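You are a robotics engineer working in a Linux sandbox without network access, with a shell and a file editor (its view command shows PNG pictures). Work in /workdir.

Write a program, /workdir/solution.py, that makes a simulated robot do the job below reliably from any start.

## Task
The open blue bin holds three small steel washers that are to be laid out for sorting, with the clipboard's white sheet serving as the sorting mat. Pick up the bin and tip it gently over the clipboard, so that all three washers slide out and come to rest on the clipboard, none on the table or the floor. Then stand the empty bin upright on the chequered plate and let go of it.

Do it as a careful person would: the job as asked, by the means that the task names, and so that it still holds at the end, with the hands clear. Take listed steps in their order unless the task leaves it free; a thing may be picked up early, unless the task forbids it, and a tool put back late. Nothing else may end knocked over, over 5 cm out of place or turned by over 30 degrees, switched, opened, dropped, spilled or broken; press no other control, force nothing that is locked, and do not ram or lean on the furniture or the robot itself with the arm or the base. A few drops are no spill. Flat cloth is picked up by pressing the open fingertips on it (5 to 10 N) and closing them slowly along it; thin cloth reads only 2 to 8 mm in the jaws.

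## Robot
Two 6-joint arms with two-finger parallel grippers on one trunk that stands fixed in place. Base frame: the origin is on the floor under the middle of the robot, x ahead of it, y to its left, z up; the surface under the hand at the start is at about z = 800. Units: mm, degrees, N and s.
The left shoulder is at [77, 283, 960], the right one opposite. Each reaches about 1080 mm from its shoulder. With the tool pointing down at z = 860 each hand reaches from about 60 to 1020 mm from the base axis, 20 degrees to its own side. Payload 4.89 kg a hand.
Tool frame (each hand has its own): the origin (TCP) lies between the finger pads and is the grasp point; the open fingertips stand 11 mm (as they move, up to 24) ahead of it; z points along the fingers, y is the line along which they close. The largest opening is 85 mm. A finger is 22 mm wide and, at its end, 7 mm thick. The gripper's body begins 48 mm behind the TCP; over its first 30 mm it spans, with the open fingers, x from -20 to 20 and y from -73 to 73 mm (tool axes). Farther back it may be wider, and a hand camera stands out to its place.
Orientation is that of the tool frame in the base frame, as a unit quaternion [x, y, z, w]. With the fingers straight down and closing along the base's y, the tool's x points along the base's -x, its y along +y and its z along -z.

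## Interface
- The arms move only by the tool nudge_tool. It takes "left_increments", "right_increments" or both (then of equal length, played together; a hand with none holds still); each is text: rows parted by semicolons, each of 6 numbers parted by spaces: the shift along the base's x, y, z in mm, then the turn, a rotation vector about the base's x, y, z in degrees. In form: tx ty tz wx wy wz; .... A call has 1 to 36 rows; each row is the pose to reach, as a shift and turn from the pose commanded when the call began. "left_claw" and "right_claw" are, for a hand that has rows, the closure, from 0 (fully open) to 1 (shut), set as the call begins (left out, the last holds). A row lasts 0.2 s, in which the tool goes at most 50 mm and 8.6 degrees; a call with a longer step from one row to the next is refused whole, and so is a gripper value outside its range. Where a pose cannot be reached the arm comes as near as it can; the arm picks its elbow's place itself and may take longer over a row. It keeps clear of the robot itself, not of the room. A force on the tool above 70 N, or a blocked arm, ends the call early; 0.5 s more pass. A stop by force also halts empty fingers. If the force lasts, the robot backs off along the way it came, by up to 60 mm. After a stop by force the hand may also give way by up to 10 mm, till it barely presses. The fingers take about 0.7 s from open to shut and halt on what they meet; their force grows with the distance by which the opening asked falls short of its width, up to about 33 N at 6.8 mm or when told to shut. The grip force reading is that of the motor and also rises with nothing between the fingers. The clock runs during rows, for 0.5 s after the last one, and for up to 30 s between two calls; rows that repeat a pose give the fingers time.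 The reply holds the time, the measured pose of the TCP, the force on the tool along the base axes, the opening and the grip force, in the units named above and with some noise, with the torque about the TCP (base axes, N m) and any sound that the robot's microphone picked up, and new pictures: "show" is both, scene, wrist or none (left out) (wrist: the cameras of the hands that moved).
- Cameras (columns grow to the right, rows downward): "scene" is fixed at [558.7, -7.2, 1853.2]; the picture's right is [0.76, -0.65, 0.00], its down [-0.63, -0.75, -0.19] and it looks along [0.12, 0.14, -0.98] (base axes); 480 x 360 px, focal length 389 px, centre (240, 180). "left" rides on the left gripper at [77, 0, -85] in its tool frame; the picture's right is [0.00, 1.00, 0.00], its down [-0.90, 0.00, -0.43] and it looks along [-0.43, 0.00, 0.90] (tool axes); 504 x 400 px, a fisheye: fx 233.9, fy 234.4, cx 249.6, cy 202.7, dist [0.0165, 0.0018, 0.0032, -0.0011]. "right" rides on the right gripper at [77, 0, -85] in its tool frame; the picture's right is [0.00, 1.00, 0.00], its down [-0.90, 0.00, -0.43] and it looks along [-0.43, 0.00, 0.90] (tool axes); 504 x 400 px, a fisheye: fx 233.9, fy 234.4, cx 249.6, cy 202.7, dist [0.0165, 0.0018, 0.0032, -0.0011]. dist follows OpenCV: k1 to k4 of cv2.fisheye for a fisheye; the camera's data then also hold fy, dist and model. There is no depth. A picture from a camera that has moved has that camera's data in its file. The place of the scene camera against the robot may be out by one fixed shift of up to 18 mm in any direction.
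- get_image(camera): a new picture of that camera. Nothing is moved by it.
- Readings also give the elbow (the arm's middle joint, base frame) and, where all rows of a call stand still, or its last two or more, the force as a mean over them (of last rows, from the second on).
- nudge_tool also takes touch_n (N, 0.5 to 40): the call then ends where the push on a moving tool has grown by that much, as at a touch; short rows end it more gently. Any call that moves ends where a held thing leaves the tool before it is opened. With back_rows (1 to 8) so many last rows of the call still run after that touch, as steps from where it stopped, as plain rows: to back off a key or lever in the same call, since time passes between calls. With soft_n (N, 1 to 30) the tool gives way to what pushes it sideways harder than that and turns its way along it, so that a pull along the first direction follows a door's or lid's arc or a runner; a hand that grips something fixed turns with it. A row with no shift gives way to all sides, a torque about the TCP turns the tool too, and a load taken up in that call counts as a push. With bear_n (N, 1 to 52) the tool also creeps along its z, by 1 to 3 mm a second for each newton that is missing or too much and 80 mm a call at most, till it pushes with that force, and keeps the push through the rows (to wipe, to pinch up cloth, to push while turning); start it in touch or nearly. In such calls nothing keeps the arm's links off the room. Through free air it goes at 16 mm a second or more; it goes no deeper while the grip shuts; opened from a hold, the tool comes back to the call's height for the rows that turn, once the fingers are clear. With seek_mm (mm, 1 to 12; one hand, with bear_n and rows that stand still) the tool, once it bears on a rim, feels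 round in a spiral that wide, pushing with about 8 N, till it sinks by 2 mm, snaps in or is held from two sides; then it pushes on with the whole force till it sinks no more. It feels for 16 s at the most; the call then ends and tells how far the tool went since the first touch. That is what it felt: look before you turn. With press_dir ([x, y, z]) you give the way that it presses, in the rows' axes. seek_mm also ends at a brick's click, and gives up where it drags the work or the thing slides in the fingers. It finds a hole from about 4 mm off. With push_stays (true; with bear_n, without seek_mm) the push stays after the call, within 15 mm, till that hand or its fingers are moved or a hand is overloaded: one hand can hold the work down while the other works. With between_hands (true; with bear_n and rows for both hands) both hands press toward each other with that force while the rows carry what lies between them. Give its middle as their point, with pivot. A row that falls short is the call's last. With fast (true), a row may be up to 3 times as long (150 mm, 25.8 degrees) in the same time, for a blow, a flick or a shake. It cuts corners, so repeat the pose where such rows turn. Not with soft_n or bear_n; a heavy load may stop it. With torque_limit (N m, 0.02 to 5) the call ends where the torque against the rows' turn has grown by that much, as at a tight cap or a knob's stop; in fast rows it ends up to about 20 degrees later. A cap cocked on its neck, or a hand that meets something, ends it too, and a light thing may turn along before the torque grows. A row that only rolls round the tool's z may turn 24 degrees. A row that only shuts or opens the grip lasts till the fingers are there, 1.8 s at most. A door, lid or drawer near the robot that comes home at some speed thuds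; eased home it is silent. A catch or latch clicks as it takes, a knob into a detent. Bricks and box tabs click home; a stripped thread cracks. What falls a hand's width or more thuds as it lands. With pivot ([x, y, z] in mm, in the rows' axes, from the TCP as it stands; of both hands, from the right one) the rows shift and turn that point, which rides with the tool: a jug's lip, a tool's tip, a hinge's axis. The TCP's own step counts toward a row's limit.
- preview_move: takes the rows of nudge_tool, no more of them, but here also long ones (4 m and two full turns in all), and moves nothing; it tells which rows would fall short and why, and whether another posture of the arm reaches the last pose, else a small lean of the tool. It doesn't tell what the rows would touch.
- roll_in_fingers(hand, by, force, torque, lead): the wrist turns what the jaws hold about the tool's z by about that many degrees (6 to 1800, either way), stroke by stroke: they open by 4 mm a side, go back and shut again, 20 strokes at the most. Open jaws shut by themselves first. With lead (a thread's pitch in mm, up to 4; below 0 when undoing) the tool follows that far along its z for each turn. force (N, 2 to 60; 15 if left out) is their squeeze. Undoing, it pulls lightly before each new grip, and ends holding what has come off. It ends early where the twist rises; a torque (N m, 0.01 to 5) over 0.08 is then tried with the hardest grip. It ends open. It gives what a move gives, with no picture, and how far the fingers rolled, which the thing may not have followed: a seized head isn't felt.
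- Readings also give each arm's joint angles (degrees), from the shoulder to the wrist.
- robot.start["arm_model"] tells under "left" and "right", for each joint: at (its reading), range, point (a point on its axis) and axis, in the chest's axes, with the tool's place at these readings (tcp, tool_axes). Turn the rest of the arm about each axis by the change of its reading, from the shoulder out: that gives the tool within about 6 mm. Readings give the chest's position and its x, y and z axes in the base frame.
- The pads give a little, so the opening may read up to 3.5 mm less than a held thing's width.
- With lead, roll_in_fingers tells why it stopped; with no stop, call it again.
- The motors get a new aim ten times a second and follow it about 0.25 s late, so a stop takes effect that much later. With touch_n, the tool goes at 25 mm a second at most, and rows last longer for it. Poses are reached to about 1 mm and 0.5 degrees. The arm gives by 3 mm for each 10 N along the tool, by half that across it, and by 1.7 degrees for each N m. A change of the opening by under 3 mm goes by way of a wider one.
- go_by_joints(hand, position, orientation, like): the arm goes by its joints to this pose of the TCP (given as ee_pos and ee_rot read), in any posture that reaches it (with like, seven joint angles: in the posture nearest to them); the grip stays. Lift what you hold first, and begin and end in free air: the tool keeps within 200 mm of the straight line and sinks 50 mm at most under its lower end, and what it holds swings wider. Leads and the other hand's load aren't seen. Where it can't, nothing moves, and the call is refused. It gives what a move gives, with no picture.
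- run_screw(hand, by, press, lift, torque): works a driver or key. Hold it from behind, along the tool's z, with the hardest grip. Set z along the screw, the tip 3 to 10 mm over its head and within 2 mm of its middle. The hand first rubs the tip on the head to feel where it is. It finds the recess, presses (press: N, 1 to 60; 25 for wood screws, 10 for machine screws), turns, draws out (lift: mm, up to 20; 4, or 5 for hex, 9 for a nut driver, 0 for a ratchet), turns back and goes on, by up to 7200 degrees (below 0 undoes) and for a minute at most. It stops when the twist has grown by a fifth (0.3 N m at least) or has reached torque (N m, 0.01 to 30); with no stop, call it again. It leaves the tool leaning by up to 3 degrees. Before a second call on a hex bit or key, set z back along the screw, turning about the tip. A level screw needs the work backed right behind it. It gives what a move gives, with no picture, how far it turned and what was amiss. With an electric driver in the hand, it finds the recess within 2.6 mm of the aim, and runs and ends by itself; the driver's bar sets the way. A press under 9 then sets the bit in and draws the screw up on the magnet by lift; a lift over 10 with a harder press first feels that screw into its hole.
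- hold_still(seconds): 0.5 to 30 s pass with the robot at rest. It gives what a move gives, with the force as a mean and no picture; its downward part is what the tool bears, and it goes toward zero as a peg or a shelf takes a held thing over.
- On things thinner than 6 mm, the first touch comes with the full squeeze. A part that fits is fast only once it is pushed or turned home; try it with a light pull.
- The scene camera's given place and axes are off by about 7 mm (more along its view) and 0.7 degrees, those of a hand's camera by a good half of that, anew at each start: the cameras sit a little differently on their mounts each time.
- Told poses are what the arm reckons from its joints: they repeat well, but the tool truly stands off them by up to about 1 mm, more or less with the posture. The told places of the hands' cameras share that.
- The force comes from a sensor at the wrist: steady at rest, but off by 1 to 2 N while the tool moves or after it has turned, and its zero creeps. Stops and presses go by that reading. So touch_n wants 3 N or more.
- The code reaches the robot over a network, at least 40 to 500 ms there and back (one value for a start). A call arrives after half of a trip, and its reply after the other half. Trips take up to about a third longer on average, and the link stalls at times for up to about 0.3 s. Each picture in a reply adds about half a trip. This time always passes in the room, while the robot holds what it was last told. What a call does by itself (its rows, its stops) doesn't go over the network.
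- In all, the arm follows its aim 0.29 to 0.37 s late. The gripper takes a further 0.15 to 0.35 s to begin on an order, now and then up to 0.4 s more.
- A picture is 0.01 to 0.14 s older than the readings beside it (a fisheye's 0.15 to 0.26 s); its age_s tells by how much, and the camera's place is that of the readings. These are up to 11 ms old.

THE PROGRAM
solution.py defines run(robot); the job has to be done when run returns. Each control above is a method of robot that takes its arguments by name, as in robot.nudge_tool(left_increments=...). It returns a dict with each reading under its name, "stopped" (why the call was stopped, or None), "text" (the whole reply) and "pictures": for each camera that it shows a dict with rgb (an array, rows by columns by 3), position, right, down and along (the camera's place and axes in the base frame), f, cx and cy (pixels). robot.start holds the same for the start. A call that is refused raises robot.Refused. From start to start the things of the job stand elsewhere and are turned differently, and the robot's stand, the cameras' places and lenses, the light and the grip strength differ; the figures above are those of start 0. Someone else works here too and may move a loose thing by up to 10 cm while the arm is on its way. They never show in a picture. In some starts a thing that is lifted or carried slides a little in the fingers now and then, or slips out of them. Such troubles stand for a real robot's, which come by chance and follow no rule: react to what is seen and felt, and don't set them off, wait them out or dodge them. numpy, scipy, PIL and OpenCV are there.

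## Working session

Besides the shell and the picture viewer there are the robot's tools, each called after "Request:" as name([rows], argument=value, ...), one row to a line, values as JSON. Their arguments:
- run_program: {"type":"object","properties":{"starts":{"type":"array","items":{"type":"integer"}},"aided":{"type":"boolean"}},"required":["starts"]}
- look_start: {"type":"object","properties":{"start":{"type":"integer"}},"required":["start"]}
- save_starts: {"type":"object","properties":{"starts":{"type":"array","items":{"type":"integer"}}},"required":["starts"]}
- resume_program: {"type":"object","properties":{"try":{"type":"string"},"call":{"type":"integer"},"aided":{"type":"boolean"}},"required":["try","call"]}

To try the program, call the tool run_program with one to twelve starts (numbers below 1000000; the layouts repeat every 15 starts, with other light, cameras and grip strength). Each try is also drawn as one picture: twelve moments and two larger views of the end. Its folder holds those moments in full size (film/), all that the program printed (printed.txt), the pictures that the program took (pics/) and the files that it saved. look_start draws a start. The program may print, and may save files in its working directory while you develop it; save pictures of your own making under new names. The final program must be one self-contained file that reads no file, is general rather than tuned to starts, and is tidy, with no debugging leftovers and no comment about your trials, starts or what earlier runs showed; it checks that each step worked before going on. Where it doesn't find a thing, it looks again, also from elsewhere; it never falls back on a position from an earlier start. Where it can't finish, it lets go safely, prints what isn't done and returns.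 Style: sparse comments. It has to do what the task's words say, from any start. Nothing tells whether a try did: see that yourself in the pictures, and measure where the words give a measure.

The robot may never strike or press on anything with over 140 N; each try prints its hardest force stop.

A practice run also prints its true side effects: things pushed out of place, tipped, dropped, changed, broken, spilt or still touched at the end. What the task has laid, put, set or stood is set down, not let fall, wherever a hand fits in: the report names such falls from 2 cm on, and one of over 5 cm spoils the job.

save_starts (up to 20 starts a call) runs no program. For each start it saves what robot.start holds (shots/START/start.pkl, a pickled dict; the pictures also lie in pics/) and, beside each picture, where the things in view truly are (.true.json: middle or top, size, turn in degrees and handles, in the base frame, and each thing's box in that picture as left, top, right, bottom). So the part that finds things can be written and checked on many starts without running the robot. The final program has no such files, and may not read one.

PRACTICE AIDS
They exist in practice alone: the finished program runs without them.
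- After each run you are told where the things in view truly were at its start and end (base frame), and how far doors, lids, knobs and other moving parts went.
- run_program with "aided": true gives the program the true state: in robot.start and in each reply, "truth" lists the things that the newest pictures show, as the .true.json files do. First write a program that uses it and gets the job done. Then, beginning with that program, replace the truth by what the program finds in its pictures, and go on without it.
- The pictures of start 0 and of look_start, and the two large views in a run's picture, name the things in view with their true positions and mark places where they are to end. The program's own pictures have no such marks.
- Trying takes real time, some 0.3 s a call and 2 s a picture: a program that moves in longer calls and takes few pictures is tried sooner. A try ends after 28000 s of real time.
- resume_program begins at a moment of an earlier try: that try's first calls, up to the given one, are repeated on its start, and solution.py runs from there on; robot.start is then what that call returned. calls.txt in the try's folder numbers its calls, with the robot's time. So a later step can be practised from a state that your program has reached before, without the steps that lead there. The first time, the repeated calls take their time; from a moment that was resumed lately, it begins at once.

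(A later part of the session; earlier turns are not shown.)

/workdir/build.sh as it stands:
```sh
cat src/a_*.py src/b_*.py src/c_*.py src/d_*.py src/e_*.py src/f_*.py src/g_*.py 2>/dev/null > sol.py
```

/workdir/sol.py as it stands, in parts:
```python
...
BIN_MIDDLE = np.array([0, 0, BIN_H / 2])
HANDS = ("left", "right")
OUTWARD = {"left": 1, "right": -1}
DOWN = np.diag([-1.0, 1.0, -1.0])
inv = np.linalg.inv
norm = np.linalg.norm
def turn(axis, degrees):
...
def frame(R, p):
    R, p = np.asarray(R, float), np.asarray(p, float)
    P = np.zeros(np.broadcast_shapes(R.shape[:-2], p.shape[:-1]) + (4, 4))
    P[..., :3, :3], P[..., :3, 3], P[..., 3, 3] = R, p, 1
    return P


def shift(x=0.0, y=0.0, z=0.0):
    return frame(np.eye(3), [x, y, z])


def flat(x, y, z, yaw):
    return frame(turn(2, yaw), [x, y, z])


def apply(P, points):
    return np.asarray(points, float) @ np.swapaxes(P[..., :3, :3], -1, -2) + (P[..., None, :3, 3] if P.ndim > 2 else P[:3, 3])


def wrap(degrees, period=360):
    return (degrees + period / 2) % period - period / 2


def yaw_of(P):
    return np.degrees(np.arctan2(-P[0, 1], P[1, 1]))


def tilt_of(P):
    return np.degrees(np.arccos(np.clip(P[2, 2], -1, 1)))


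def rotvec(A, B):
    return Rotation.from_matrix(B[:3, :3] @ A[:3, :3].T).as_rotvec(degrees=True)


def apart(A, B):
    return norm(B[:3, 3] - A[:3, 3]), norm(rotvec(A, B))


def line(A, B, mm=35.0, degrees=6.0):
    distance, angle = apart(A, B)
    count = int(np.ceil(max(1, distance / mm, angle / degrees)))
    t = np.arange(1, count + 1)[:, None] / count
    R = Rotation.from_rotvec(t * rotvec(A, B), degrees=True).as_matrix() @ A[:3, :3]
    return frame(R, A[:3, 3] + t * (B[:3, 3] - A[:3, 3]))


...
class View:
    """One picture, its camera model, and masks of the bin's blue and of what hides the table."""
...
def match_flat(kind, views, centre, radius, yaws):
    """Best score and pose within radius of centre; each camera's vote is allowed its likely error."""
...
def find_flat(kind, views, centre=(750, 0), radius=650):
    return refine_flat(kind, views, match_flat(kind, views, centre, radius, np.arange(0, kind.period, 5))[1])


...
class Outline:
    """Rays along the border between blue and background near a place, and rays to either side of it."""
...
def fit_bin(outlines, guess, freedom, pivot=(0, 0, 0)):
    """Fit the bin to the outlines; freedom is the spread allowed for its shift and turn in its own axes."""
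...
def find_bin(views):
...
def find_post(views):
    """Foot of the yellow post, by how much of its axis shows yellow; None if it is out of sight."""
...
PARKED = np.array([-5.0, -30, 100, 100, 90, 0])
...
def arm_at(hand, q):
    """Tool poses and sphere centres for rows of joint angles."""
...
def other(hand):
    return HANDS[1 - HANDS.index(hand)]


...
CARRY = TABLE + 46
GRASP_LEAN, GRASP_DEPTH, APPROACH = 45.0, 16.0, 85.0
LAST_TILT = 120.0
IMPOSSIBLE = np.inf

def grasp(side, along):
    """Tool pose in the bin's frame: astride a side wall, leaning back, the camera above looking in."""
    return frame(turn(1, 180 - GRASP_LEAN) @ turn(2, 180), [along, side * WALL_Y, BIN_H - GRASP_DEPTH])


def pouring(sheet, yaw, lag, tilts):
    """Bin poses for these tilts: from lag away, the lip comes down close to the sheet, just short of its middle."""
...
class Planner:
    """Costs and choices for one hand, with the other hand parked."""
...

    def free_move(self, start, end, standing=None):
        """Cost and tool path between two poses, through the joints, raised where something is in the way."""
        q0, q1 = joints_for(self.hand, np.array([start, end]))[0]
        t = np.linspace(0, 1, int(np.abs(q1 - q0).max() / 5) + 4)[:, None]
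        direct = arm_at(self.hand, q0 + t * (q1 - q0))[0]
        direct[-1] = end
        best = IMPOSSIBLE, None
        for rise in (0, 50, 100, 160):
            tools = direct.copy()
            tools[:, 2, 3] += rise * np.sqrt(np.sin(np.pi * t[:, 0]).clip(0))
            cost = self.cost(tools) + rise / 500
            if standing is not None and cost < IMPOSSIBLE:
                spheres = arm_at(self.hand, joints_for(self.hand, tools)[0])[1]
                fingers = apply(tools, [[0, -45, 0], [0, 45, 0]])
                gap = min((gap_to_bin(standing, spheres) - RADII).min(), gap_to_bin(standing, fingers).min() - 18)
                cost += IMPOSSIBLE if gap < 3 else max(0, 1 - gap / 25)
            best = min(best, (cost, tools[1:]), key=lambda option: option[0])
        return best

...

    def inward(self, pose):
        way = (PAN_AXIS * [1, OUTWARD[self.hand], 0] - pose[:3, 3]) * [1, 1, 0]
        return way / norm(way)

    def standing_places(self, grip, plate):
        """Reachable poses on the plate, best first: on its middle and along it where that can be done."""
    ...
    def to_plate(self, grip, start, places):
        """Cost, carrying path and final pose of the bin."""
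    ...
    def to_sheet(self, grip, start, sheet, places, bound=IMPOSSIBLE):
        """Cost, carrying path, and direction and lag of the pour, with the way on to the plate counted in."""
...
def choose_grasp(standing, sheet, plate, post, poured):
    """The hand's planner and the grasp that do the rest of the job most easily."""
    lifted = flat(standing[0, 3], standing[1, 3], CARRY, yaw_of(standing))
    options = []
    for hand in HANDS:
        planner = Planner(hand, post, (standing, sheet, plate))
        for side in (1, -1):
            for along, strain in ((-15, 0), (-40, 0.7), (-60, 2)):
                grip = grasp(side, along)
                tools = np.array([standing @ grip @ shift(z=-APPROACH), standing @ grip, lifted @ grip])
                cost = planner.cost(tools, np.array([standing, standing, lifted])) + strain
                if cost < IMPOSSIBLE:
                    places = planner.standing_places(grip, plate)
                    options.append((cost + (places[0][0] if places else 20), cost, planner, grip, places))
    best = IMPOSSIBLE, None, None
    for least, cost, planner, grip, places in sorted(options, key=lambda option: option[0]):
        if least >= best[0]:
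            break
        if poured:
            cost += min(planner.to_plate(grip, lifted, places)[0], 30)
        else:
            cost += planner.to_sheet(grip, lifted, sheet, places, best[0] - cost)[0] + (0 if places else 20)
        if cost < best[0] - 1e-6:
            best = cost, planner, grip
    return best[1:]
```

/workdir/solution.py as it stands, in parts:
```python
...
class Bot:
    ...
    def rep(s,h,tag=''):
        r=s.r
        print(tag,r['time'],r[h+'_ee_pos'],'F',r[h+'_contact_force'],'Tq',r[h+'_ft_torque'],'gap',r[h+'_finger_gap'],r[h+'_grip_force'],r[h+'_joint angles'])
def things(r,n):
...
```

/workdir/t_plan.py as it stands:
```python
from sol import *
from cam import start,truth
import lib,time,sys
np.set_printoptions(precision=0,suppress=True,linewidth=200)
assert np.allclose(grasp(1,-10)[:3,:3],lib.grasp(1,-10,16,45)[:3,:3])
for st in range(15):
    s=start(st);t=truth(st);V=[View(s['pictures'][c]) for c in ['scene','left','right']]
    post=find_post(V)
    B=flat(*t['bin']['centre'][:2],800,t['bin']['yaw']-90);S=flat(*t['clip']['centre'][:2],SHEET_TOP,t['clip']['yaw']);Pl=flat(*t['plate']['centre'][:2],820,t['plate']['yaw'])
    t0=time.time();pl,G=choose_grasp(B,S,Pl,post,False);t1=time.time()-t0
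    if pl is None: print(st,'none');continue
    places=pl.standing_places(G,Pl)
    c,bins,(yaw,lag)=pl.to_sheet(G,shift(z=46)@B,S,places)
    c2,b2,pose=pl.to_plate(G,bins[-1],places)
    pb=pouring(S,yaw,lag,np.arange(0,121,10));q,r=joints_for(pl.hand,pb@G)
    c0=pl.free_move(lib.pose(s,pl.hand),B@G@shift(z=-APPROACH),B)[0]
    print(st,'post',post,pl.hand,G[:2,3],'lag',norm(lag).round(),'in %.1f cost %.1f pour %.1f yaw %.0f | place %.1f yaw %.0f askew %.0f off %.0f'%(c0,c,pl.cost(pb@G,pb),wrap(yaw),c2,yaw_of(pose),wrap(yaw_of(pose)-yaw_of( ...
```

```bash
cd /workdir && python3 - <<'E'
s=open('src/f_plan.py').read()
s=s.replace('''GRASP_LEAN, GRASP_DEPTH, APPROACH = 45.0, 16.0, 85.0
''','''GRASP_DEPTH, HOVER = 16.0, 60.0
# Place along the wall, lean of the tool, and what the poorer hold or view costs.
GRASPS = ((-15, 45, 0), (-40, 45, 0.7), (-60, 45, 2), (-20, 33, 1.5), (-40, 22, 3), (10, 45, 2))
''')
s=s.replace("def grasp(side, along):","def grasp(side, along, lean):").replace("180 - GRASP_LEAN","180 - lean")
s=s.replace('''    def inward(self''','''    def hover(self, tool):
        """A pose clear of the bin's rim: straight up or back along the fingers, whichever is easier."""
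        options = shift(z=HOVER) @ tool, tool @ shift(z=-HOVER / max(-tool[2, 2], 0.6))
        return min(options, key=lambda pose: self.cost(pose[None]))

    def inward(self''')
s=s.replace('''            for along, strain in ((-15, 0), (-40, 0.7), (-60, 2)):
                grip = grasp(side, along)
                tools = np.array([standing @ grip @ shift(z=-APPROACH), standing @ grip, lifted @ grip])
''','''            for along, lean, strain in GRASPS:
                grip = grasp(side, along, lean)
                tools = np.array([planner.hover(standing @ grip), standing @ grip, lifted @ grip])
''')
open('src/f_plan.py','w').write(s)
s=open('t_plan.py').read()
s=s.replace("B@G@shift(z=-APPROACH)","pl.hover(B@G)").replace("grasp(1,-10)[","grasp(1,-10,45)[").replace("G[:2,3],","G[:2,3],round(180-tilt_of(G)),").replace("range(15)","[3,9,12]")
open('t_plan.py','w').write(s)
E
sh build.sh; python3 t_plan.py
cat > src/g_job.py <<'E'
class Unfinished(Exception):
    """The job cannot go on."""


class Regrasp(Exception):
    """The bin is no longer in the hand and has to be found and picked up anew."""


IN_FINGERS = np.array([15, 1.5, 15, 2.5, 15, 1.5])


class Job:
    def __init__(self, robot):
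        self.robot, self.state = robot, robot.start
        self.bin = self.sheet = self.plate = self.post = self.home = None
        self.planner = self.grip = self.gripper = None
        self.poured = False

    # Motion

    def tool(self, hand=None):
        hand = hand or self.planner.hand
        return frame(Rotation.from_quat(self.state[f"{hand}_ee_rot"]).as_matrix(), self.state[f"{hand}_ee_pos"])

    def reading(self, name):
        return self.state[f"{self.planner.hand}_{name}"]

    def follow(self, poses, hand=None, mm=35.0, degrees=6.0, claw=None, **guards):
        """Move through the poses; returns why the move was stopped, or None."""
        hand = hand or self.planner.hand
        path = [self.tool(hand)]
        for pose in poses:
            path.extend(line(path[-1], pose, mm, degrees))
        for first in range(1, len(path), 36):
            start = self.tool(hand)
            rows = [np.concatenate([pose[:3, 3] - start[:3, 3], rotvec(start, pose)]) for pose in path[first:first + 36]]
            order = {f"{hand}_increments": "; ".join(" ".join(f"{v:.2f}" for v in row) for row in rows)}
            if claw is not None:
                order[f"{hand}_claw"] = claw
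            self.state = self.robot.nudge_tool(**order, **guards)
            if self.state["stopped"]:
                return self.state["stopped"]
            if apart(self.tool(hand), path[first:first + 36][-1])[0] > 12:
                return "fell short"
        return None

    def set_claw(self, closure):
        hand = self.planner.hand
        self.state = self.robot.nudge_tool(**{f"{hand}_increments": "; ".join(["0 0 0 0 0 0"] * 4), f"{hand}_claw": closure})

    def travel(self, planner, goal, claw=None):
        """Take an empty hand to a pose through free air."""
        cost, path = planner.free_move(self.tool(planner.hand), goal, self.bin)
        if cost == IMPOSSIBLE:
            raised = shift(z=70) @ self.tool(planner.hand)
            cost, path = planner.free_move(raised, goal, self.bin)
            path = [raised, *path]
        if cost == IMPOSSIBLE:
            return "no free way"
        return self.follow(path, planner.hand, 45, 8, claw)

    def park(self, hand):
        start = self.tool(hand)
        goal = arm_at(hand, PARKED[None])[0][0]
        if apart(start, goal)[0] < 10:
            return
        known = [pose for pose in (self.bin, self.sheet, self.plate) if pose is not None]
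        stopped = self.travel(Planner(hand, self.post, known or [start]), goal)
        if stopped:
            raise Unfinished(f"the {hand} hand could not be moved out of the way ({stopped})")

    # Seeing

    def look(self, *cameras):
        views = []
        for camera in cameras or ("scene", *HANDS):
            self.state = self.robot.get_image(camera=camera)
            holding = self.grip is not None and camera == self.planner.hand
            views.append(View(self.state["pictures"][camera], self.gripper if holding else None))
        return views

    def survey(self, views):
        """Find what is still missing; where something stays unseen, look again from elsewhere."""
        for attempt in range(4):
            if self.bin is None:
                pose, quality = find_bin(views)
                self.bin = pose if quality > 0.45 else None
            if self.sheet is None:
                score, pose = find_flat(Sheet, views)
                self.sheet = pose if score > 0.6 else None
            if self.plate is None:
                score, pose = find_flat(Plate, views)
                self.plate = pose if score > 0.6 else None
            if self.post is None:
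                self.post = find_post(views)
            missing = [name for name in ("bin", "sheet", "plate") if getattr(self, name) is None]
            if not missing:
                return
            if attempt == 3:
                raise Unfinished("could not find the " + " and the ".join(missing))
            for hand in HANDS:
                if attempt == 0:
                    self.park(hand)
                else:
                    pose = frame(turn(2, OUTWARD[hand] * (15, -25)[attempt - 1]) @ turn(1, -20) @ DOWN,
                                 [(620, 700)[attempt - 1], OUTWARD[hand] * (330, 230)[attempt - 1], 1230])
                    self.follow([pose], hand)
            views = self.look()

    def track(self, name, views):
        """Update the sheet's or the plate's pose; returns how far it moved."""
        kind, old = {"sheet": Sheet, "plate": Plate}[name], getattr(self, name)
        stayed, pose = match_flat(kind, views, old[:2, 3], 12, yaw_of(old) + np.arange(-2, 3))
        moved, elsewhere = find_flat(kind, views, old[:2, 3], 140)
        if moved > max(0.4, 1.15 * stayed + 0.1):
            pose = elsewhere
        elif stayed < 0.8:
            pose = old
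        setattr(self, name, pose)
        trace("track", name, stayed, moved, pose)
        return norm(pose[:2, 3] - old[:2, 3]) + 2 * abs(wrap(yaw_of(pose) - yaw_of(old), kind.period))

    def standing_bin(self, view):
        """Refit the bin on the table from the hand's camera; returns how far it was from where it was thought."""
        old = self.bin
        pose, quality = fit_bin([Outline(view, apply(old, BIN_MIDDLE), 300)], old, STANDING)
        trace("standing", quality, pose)
        if quality < 0.45:
            self.bin = None
            raise Regrasp
        self.bin = pose
        return norm(pose[:2, 3] - old[:2, 3]) + 2 * abs(wrap(yaw_of(pose) - yaw_of(old)))

    def held(self):
        return self.tool() @ inv(self.grip)

    def check_hold(self, view):
        """Measure anew how the bin sits in the fingers."""
        tool, pivot = self.tool(), self.grip[:3, 3]
        expected = tool @ inv(self.camera_error) @ inv(self.grip)
        outlines = [Outline(view, apply(expected, BIN_MIDDLE), 400)]
        pose, quality = fit_bin(outlines, expected, IN_FINGERS, pivot)
        if quality < 0.5:
            for angle in (-40, -20, 20, 40):
                R = turn(1, angle)
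                retry = fit_bin(outlines, expected @ frame(R, pivot - R @ pivot), IN_FINGERS, pivot)
                pose, quality = max((pose, quality), retry, key=lambda fit: fit[1])
        if quality > 0.3:
            self.grip = inv(self.camera_error @ inv(tool) @ pose)
        trace("hold", quality, self.held(), self.grip, self.reading("finger_gap"), self.reading("contact_force"))
        if self.reading("finger_gap") < 1.0:
            self.lost()

    def lost(self):
        self.grip = self.bin = None
        self.set_claw(0.4)
        self.follow([shift(z=80) @ self.tool()])
        self.park(self.planner.hand)
        raise Regrasp

    # Steps

    def pick_up(self):
        previous = self.planner
        self.planner, grip = choose_grasp(self.bin, self.sheet, self.plate, self.post, self.poured)
        if self.planner is None:
            self.planner = previous
            raise Unfinished("no grasp of the bin is within reach")
        planner = self.planner
        trace("grasp", planner.hand, grip, self.bin, self.sheet, self.plate, self.post)
        self.park(other(planner.hand))
        stopped = self.travel(planner, planner.hover(self.bin @ grip), claw=0.4)
        if stopped:
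            raise Unfinished(f"the hand could not reach the bin ({stopped})")
        for _ in range(3):
            off = self.standing_bin(*self.look(planner.hand))
            if off < 10:
                break
            if off > 25 and planner.cost(np.array([planner.hover(self.bin @ grip), self.bin @ grip])) > 1:
                raise Regrasp
            self.follow([planner.hover(self.bin @ grip)], mm=25)
        stopped = self.follow([self.bin @ grip], mm=10, touch_n=6)
        if stopped or self.standing_bin(*self.look(planner.hand)) > 12:
            self.follow([planner.hover(self.tool())])
            raise Regrasp
        self.set_claw(1.0)
        view, = self.look(planner.hand)
        tool = self.tool()
        seen, quality = fit_bin([Outline(view, apply(self.bin, BIN_MIDDLE), 400)], self.bin, np.array([8, 5, 5, 2, 2, 4]))
        trace("closed", quality, seen, self.reading("finger_gap"), self.reading("contact_force"))
        if quality < 0.4 or not 1.0 < self.reading("finger_gap") < 12:
            self.lost()
        actual = flat(seen[0, 3], seen[1, 3], self.bin[2, 3], yaw_of(seen))
        self.camera_error = inv(tool) @ actual @ inv(seen) @ tool
        self.grip, self.gripper, self.home, self.bin = inv(actual) @ tool, view.gripper, actual, None
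        self.carry([flat(*actual[:2, 3], CARRY, yaw_of(actual))], mm=12)
        self.check_hold(*self.look(planner.hand))

    def carry(self, bins, mm=26.0, degrees=5.5, **guards):
        stopped = self.follow(np.asarray(bins) @ self.grip, mm=mm, degrees=degrees, **guards)
        if stopped:
            trace("stopped", stopped, self.state["text"])
        if self.reading("finger_gap") < 1.0:
            self.lost()
        return stopped

    def level(self):
        held = self.held()
        return flat(*held[:2, 3], CARRY, yaw_of(held))

    def inspect(self, name):
        views = self.look()
        self.check_hold(views[1 + HANDS.index(self.planner.hand)])
        return self.track(name, views)

    def pour(self):
        self.inspect("sheet")
        places = self.planner.standing_places(self.grip, self.plate)
        cost, bins, way = self.planner.to_sheet(self.grip, self.level(), self.sheet, places)
        trace("pour", cost, way)
        self.carry(bins, mm=45, degrees=8)
        self.inspect("sheet")
        self.carry(pouring(self.sheet, *way, np.arange(4, 41, 4)))
        self.inspect("sheet")
        self.carry(pouring(self.sheet, *way, np.arange(44, 77, 4)))
        self.inspect("sheet")
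        self.carry(pouring(self.sheet, *way, np.arange(78, 117, 2)), touch_n=8)
        self.check_hold(*self.look(self.planner.hand))
        self.carry(shift(z=15) @ pouring(self.sheet, *way, np.arange(116, 49, -6)))
        self.inspect("sheet")
        self.carry(pouring(self.sheet, *way, np.arange(48, -1, -6)), degrees=8)
        self.poured = True

    def put_on_plate(self):
        self.inspect("plate")
        for _ in range(3):
            places = self.planner.standing_places(self.grip, self.plate)
            cost, bins, pose = self.planner.to_plate(self.grip, self.level(), places)
            trace("place", cost, pose)
            self.carry(bins, mm=45, degrees=8)
            if self.inspect("plate") < 15:
                break
        self.carry([shift(z=10) @ pose], mm=8)
        self.carry([shift(z=-4) @ pose], mm=3, touch_n=5)
        self.bin, self.grip = self.held(), None
        self.set_claw(0.4)
        self.follow([self.planner.hover(self.tool())], mm=15)
        self.look()

    def do(self):
        self.survey([View(self.state["pictures"][camera]) for camera in ("scene", *HANDS)])
        for _ in range(5):
            try:
                self.pick_up()
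                if not self.poured:
                    self.pour()
                self.put_on_plate()
                self.park(self.planner.hand)
                self.look()
                return
            except Regrasp:
                trace("regrasp")
                self.survey(self.look())


def run(robot):
    job = Job(robot)
    try:
        job.do()
    except Unfinished as reason:
        print("Not done:", reason)
E
sed -i 's/^ON_TABLE = .*/STANDING = np.array([60, 60, 3, 1, 1, 25])\n&/' src/d_bin.py
cat > dev_tail.py <<'E'


_JOB = []
_init = Job.__init__
def _new_init(self, robot):
    _init(self, robot); _JOB.append(self)
Job.__init__ = _new_init
def _fmt(a):
    if isinstance(a, np.ndarray) and a.shape == (4, 4):
        return "<%.0f %.0f %.1f yaw %.1f tilt %.1f roll %.1f>" % (*a[:3, 3], yaw_of(a), tilt_of(a), np.degrees(np.arcsin(a[2, 1])))
    if isinstance(a, (float, np.floating)): return "%.2f" % a
    if isinstance(a, np.ndarray): return str(a.round(1).tolist())
    if isinstance(a, (tuple, list)): return "(" + " ".join(_fmt(x) for x in a) + ")"
    return str(a)
_LAST = {}
def trace(*a):
    st = _JOB[-1].state
    print("%5.1f" % st["time"], *[_fmt(x) for x in a])
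def _watch(st):
    for t in st.get("truth") or []:
        if "size" not in t or t["name"] == "washer": continue
        key = (t["centre"], t["yaw"], t["tilt"])
        if _LAST.get(t["name"]) != key:
            _LAST[t["name"]] = key
            print("%5.1f" % st["time"], "      TRUE", t["name"][:9], *key)
_look = Job.look
def _new_look(self, *cams):
    out = []
    for c in cams or ("scene", *HANDS):
        out += _look(self, c); _watch(self.state)
    return out
Job.look = _new_look
E
echo 'cat sol.py dev_tail.py > solution.py' >> build.sh; sh build.sh
```

```text
3 post [1004.  248.] left [-15.  72.] 45 lag 0.0 in 0.0 cost 4.3 pour 0.2 yaw 60 | place 3.6 yaw 11 askew 30 off 0 [   3.   18.   78.   66.   30. -153.] [ 50.  34.  99. 108. 132. -62.] 0.9s
9 post [1110.  478.] left [-15. -72.] 45 lag 0.0 in 0.0 cost 4.9 pour 0.6 yaw -165 | place 0.8 yaw -80 askew 0 off 0 [-3.  5. 62. 59. 82.  9.] [ 21.  41. 142. 251. 124.  18.] 1.5s
12 post [ 348. -428.] left [-15. -72.] 45 lag 80.0 in 0.0 cost 3.0 pour 0.6 yaw -165 | place 1.1 yaw -89 askew 0 off 0 [24. 40. 24. 48. 64. 29.] [ 56.  62.  81. 184. 156.  54.] 0.5s
```

Request:
run_program(starts=[0,12], aided=true)

```text
start 0: the program crashed; ended at 15 s after 3 calls; force stops 0; side effects: none; picture: runs/008_start0/film.png
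truly, at the start (base frame, mm): parts bin middle [730.0, -119.0, 862.0], turned 90.0 degrees; clipboard middle [579.0, 144.0, 809.0], turned 5.0 degrees; washer middle [745.0, -139.0, 805.0], turned -90.0 degrees; washer middle [730.0, -99.0, 805.0], turned -90.0 degrees; washer middle [710.0, -129.0, 805.0], turned -90.0 degrees; chequered calibration plate middle [960.0, 193.0, 810.0], turned 49.0 degrees
truly, at the end (base frame, mm): parts bin middle [730.0, -119.0, 862.0], turned 90.0 degrees; clipboard middle [579.0, 144.0, 809.0], turned 5.0 degrees; washer middle [745.0, -139.0, 805.0], turned -90.0 degrees; washer middle [730.0, -99.0, 805.0], turned -90.0 degrees; washer middle [710.0, -129.0, 805.0], turned -90.0 degrees; chequered calibration plate middle [960.0, 193.0, 810.0], turned 49.0 degrees
  0.0 grasp left <-15 72 108.4 yaw -180.0 tilt 135.0 roll 0.0> <726 -118 799.9 yaw -0.1 tilt 0.0 roll 0.0> <578 136 805.0 yaw 5.0 tilt 0.0 roll 0.0> <954 192 820.0 yaw 49.0 tilt 0.0 roll 0.0> [1040.5, 493.5]
Traceback (most recent call last):
  File "solution.py", line 931, in run
    job.do()
    ~~~~~~^^
  File "solution.py", line 916, in do
    self.pick_up()
    ~~~~~~~~~~~~^^
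  File "solution.py", line 838, in pick_up
    off = self.standing_bin(*self.look(planner.hand))
                             ~~~~~~~~~^^^^^^^^^^^^^^
  File "solution.py", line 963, in _new_look
    out += _look(self, c); _watch(self.state)
                           ~~~~~~^^^^^^^^^^^^
  File "solution.py", line 958, in _watch
    print("%5.1f" % st["time"], "      TRUE", t["name"][:9], *key)
                    ~~^^^^^^^^
KeyError: 'time'

start 12: the program crashed; ended at 11 s after 3 calls; force stops 0; side effects: none; picture: runs/008_start12/film.png
truly, at the start (base frame, mm): parts bin middle [670.0, 187.0, 862.0], turned -90.0 degrees; clipboard middle [659.0, -232.0, 809.0], turned -115.0 degrees; washer middle [655.0, 207.0, 805.0], turned 90.0 degrees; washer middle [670.0, 167.0, 805.0], turned 90.0 degrees; washer middle [690.0, 197.0, 805.0], turned 90.0 degrees; chequered calibration plate middle [349.0, 22.0, 810.0], turned -89.0 degrees; yellow cylinder middle [330.0, -453.0, 896.0], turned 90.0 degrees
truly, at the end (base frame, mm): parts bin middle [670.0, 187.0, 862.0], turned -90.0 degrees; clipboard middle [659.0, -232.0, 809.0], turned -115.0 degrees; washer middle [655.0, 207.0, 805.0], turned 90.0 degrees; washer middle [670.0, 167.0, 805.0], turned 90.0 degrees; washer middle [690.0, 197.0, 805.0], turned 90.0 degrees; chequered calibration plate middle [349.0, 22.0, 810.0], turned -89.0 degrees; yellow cylinder middle [330.0, -453.0, 896.0], turned 90.0 degrees
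  0.0 grasp left <-15 -72 108.4 yaw -180.0 tilt 135.0 roll 0.0> <667 184 800.1 yaw -179.6 tilt 0.0 roll -0.0> <654 -236 805.0 yaw -115.0 tilt 0.0 roll 0.0> <346 20 820.0 yaw 91.0 tilt 0.0 roll 0.0> [347.5, -427.5]
Traceback (most recent call last):
  File "solution.py", line 931, in run
    job.do()
    ~~~~~~^^
  File "solution.py", line 916, in do
    self.pick_up()
    ~~~~~~~~~~~~^^
  File "solution.py", line 838, in pick_up
    off = self.standing_bin(*self.look(planner.hand))
                             ~~~~~~~~~^^^^^^^^^^^^^^
  File "solution.py", line 963, in _new_look
    out += _look(self, c); _watch(self.state)
                           ~~~~~~^^^^^^^^^^^^
  File "solution.py", line 958, in _watch
    print("%5.1f" % st["time"], "      TRUE", t["name"][:9], *key)
                    ~~^^^^^^^^
KeyError: 'time'
```

```bash
cd /workdir && python3 - <<'E'
s=open('src/g_job.py').read()
s=s.replace('''            self.state = self.robot.get_image(camera=camera)
''','''            picture = self.robot.get_image(camera=camera)["pictures"][camera]
''').replace('View(self.state["pictures"][camera], self.gripper if','View(picture, self.gripper if')
open('src/g_job.py','w').write(s)
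s=open('dev_tail.py').read()
s=s[:s.index("_look = Job.look")].replace('print("%5.1f" % st["time"], "      TRUE"','print("           TRUE"')
s+='''class _Spy:
    def __init__(self, robot): self._r = robot; self.n = 0
    def __getattr__(self, name):
        f = getattr(self._r, name)
        if not callable(f) or name == "Refused": return f
        def g(**k):
            self.n += 1
            r = f(**k); _watch(r); return r
        return g
_run = run
def run(robot):
    _run(_Spy(robot))
'''
s=s.replace('print("%5.1f" % st["time"], *[','print("%5.1f #%d" % (st["time"], _JOB[-1].robot.n), *[')
open('dev_tail.py','w').write(s)
E
sh build.sh; wc -l src/*
```

```text
   90 src/a_base.py
   82 src/b_view.py
  102 src/c_flat.py
  132 src/d_bin.py
   68 src/e_arm.py
  188 src/f_plan.py
  271 src/g_job.py
  933 total
```

Request:
run_program(starts=[0,12], aided=true)

```text
start 0: the program ran to its end; ended at 78 s after 57 calls; force stops 0; side effects: none; picture: runs/009_start0/film.png
truly, at the start (base frame, mm): parts bin middle [730.0, -119.0, 862.0], turned 90.0 degrees; clipboard middle [579.0, 144.0, 809.0], turned 5.0 degrees; washer middle [745.0, -139.0, 805.0], turned -90.0 degrees; washer middle [730.0, -99.0, 805.0], turned -90.0 degrees; washer middle [710.0, -129.0, 805.0], turned -90.0 degrees; chequered calibration plate middle [960.0, 193.0, 810.0], turned 49.0 degrees
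truly, at the end (base frame, mm): parts bin middle [915.0, 215.0, 882.0], turned 139.0 degrees; clipboard middle [579.0, 144.0, 809.0], turned 5.0 degrees; washer middle [604.0, 108.0, 806.0], turned -44.0 degrees; washer middle [561.0, 131.0, 806.0], turned -14.0 degrees; washer middle [584.0, 121.0, 806.0], turned 20.0 degrees; chequered calibration plate middle [960.0, 193.0, 810.0], turned 49.0 degrees
0 yaw 4.0 tilt 0.0 roll 0.0>
           TRUE parts bin [557.0, 69.0, 967.0] 151.0 76
 35.2 #24 hold 0.75 <523 17 946.4 yaw 61.3 tilt 76.4 roll -0.3> <-21 69 109.9 yaw 179.5 tilt 133.7 roll 1.7> 3.20 (-0.50 -0.60 -3.10)
 35.2 #24 track sheet 0.57 0.58 <578 136 805.0 yaw 4.0 tilt 0.0 roll 0.0>
           TRUE parts bin [595.0, 137.0, 949.0] 151.0 115
 41.3 #26 hold 0.59 <561 86 974.0 yaw 60.7 tilt 115.8 roll 0.0> <-20 68 110.1 yaw 179.3 tilt 133.9 roll 1.7> 3.20 (-1.90 -0.90 -3.40)
           TRUE parts bin [554.0, 67.0, 993.0] 150.0 50
 46.7 #30 hold 0.68 <526 29 947.8 yaw 60.2 tilt 49.9 roll -0.1> <-20 68 109.7 yaw 179.5 tilt 134.2 roll 1.7> 2.90 (0.40 0.60 -4.00)
 46.7 #30 track sheet 0.82 0.82 <574 140 805.0 yaw 5.0 tilt 0.0 roll 0.0>
           TRUE parts bin [563.0, 93.0, 910.0] 151.0 0
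           TRUE parts bin [563.0, 94.0, 909.0] 151.0 0
 50.2 #34 hold 0.76 <561 99 844.8 yaw 60.5 tilt 0.3 roll -0.3> <-20 68 111.3 yaw 179.7 tilt 134.6 roll 1.4> 3.20 (0.90 0.40 -3.50)
 50.2 #34 track plate 1.95 1.95 <954 192 820.0 yaw 49.0 tilt 0.0 roll 0.0>
 50.2 #34 place 0.11 <954 192 820.0 yaw 49.0 tilt 0.0 roll 0.0>
           TRUE parts bin [955.0, 187.0, 911.0] 139.0 1
           TRUE yellow cy [1070.0, 521.0, 896.0] -90.0 0
           TRUE parts bin [955.0, 187.0, 910.0] 139.0 1
 55.0 #38 hold 0.82 <954 192 845.4 yaw 48.8 tilt 0.4 roll -0.0> <-19 68 111.0 yaw 179.8 tilt 134.7 roll 1.2> 3.20 (0.60 0.50 -3.20)
 55.0 #38 track plate 0.10 0.44 <786 360 820.0 yaw 122.0 tilt 0.0 roll 0.0>
 55.0 #38 place 1.40 <786 360 820.0 yaw 122.0 tilt 0.0 roll 0.0>
           TRUE parts bin [792.0, 359.0, 912.0] -148.0 1
           TRUE parts bin [792.0, 359.0, 911.0] -148.0 1
           TRUE parts bin [792.0, 359.0, 912.0] -148.0 1
           TRUE parts bin [792.0, 359.0, 911.0] -148.0 1
 59.4 #42 hold 0.86 <785 360 846.6 yaw 121.9 tilt 0.8 roll 0.5> <-22 69 110.9 yaw 179.8 tilt 134.5 roll 1.5> 3.20 (0.30 -1.30 -3.20)
 59.4 #42 track plate 0.18 0.71 <914 220 820.0 yaw 49.0 tilt 0.0 roll 0.0>
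 59.4 #42 place 0.93 <914 220 820.0 yaw 49.0 tilt 0.0 roll 0.0>
           TRUE parts bin [914.0, 215.0, 911.0] 139.0 1
 63.8 #46 hold 0.83 <913 221 845.7 yaw 49.3 tilt 0.9 roll -0.1> <-19 68 111.0 yaw 179.6 tilt 134.7 roll 1.3> 3.20 (0.50 0.60 -3.70)
 63.8 #46 track plate 0.10 0.45 <774 376 820.0 yaw 31.0 tilt 0.0 roll 0.0>
           TRUE parts bin [916.0, 214.0, 895.0] 139.0 1
           TRUE parts bin [915.0, 215.0, 883.0] 139.0 0
           TRUE parts bin [915.0, 215.0, 882.0] 139.0 0

start 12: the program ran to its end; ended at 78 s after 49 calls; force stops 0; side effects: none; picture: runs/009_start12/film.png
truly, at the start (base frame, mm): parts bin middle [670.0, 187.0, 862.0], turned -90.0 degrees; clipboard middle [659.0, -232.0, 809.0], turned -115.0 degrees; washer middle [655.0, 207.0, 805.0], turned 90.0 degrees; washer middle [670.0, 167.0, 805.0], turned 90.0 degrees; washer middle [690.0, 197.0, 805.0], turned 90.0 degrees; chequered calibration plate middle [349.0, 22.0, 810.0], turned -89.0 degrees; yellow cylinder middle [330.0, -453.0, 896.0], turned 90.0 degrees
truly, at the end (base frame, mm): parts bin middle [345.0, 25.0, 882.0], turned 2.0 degrees; clipboard middle [659.0, -232.0, 809.0], turned -115.0 degrees; washer middle [642.0, -208.0, 806.0], turned 120.0 degrees; washer middle [656.0, -267.0, 806.0], turned 179.0 degrees; washer middle [653.0, -238.0, 806.0], turned -151.0 degrees; chequered calibration plate middle [349.0, 22.0, 810.0], turned -89.0 degrees; yellow cylinder middle [330.0, -453.0, 896.0], turned 90.0 degrees
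0 -236 805.0 yaw -115.0 tilt 0.0 roll 0.0>
           TRUE parts bin [626.0, -234.0, 948.0] -77.0 116
           TRUE parts bin [626.0, -233.0, 948.0] -77.0 116
 42.8 #26 hold 0.65 <675 -222 975.1 yaw -167.0 tilt 116.3 roll -0.6> <-10 -72 116.2 yaw -178.3 tilt 139.0 roll -0.6> 3.10 (-0.40 -0.40 -3.80)
           TRUE parts bin [677.0, -192.0, 982.0] -74.0 49
 48.9 #30 hold 0.83 <719 -180 946.3 yaw -165.1 tilt 49.6 roll -0.5> <-11 -73 114.9 yaw -178.3 tilt 139.3 roll -1.3> 2.70 (-0.10 0.80 -3.60)
 48.9 #30 track sheet 0.68 0.68 <650 -236 805.0 yaw -115.0 tilt 0.0 roll 0.0>
           TRUE parts bin [608.0, -165.0, 901.0] -74.0 4
           TRUE parts bin [608.0, -165.0, 902.0] -74.0 4
 54.0 #34 hold 0.95 <604 -166 844.3 yaw -165.1 tilt 3.0 roll 0.3> <-14 -72 118.2 yaw -179.0 tilt 142.4 roll -1.3> 3.10 (0.00 0.60 -2.20)
 54.0 #34 track plate 1.88 1.91 <342 24 820.0 yaw 91.0 tilt 0.0 roll 0.0>
 54.0 #34 place 0.73 <342 24 820.0 yaw -89.0 tilt 0.0 roll 0.0>
           TRUE parts bin [342.0, 25.0, 903.0] 1.0 2
 59.8 #38 hold 0.96 <340 23 845.0 yaw -89.7 tilt 0.7 roll 0.0> <-13 -71 119.1 yaw -178.7 tilt 142.8 roll -1.1> 3.10 (-1.10 3.30 -4.40)
 59.8 #38 track plate 0.08 0.37 <342 24 820.0 yaw 91.0 tilt 0.0 roll 0.0>
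           TRUE parts bin [345.0, 25.0, 883.0] 2.0 1
           TRUE parts bin [345.0, 25.0, 883.0] 2.0 0
 64.2 #40 stopped stopped in row 3 (left hand): the force on the tool changed by as much as was asked; the commanded pose now lies on the row's line, as far along as the tool got time: 64.2
left_ee_pos: [271.1, 35.3, 948.6]
left_ee_rot: [0.682, -0.659, 0.237, 0.21]
left_contact_force: [0.3, -0.4, -2.2]
left_ft_torque: [0.06, 0.0, 0.01]
left_finger_gap: 2.7
left_grip_force: 28.8
left_joint angles: [24.7, -13.7, 0.0, 146.3, 152.8, 58.4, 122.6]
left_elbow: [-34.9, 456.1, 1373.0]
right_ee_pos: [433.8, -318.3, 1302.3]
right_ee_rot: [0.04, 0.965, -0.012, 0.259]
right_contact_force: [-0.4, 0.1, -0.7]
right_ft_torque: [-0.02, -0.17, -0.06]
right_finger_gap: 85.3
right_grip_force: 0.0
right_joint angles: [-4.9, -30.0, 0.0, 100.1, 100.2, 90.2, -0.1]
right_elbow: [-151.2, -394.9, 1327.9]
left joints allow a turn about the tool's z of: [290.0, -50.0]
chest position: [0.2, -0.1, 960.0]
chest axes: [[1.0, 0.0, 0.0], [0.0, 1.0, 0.0], [0.0, 0.0, 1.0]]
stopped in row 3 (left hand): the force on the tool changed by as much as was asked; the commanded pose now lies on the row's line, as far along as the tool got
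           TRUE parts bin [345.0, 25.0, 882.0] 2.0 0
```

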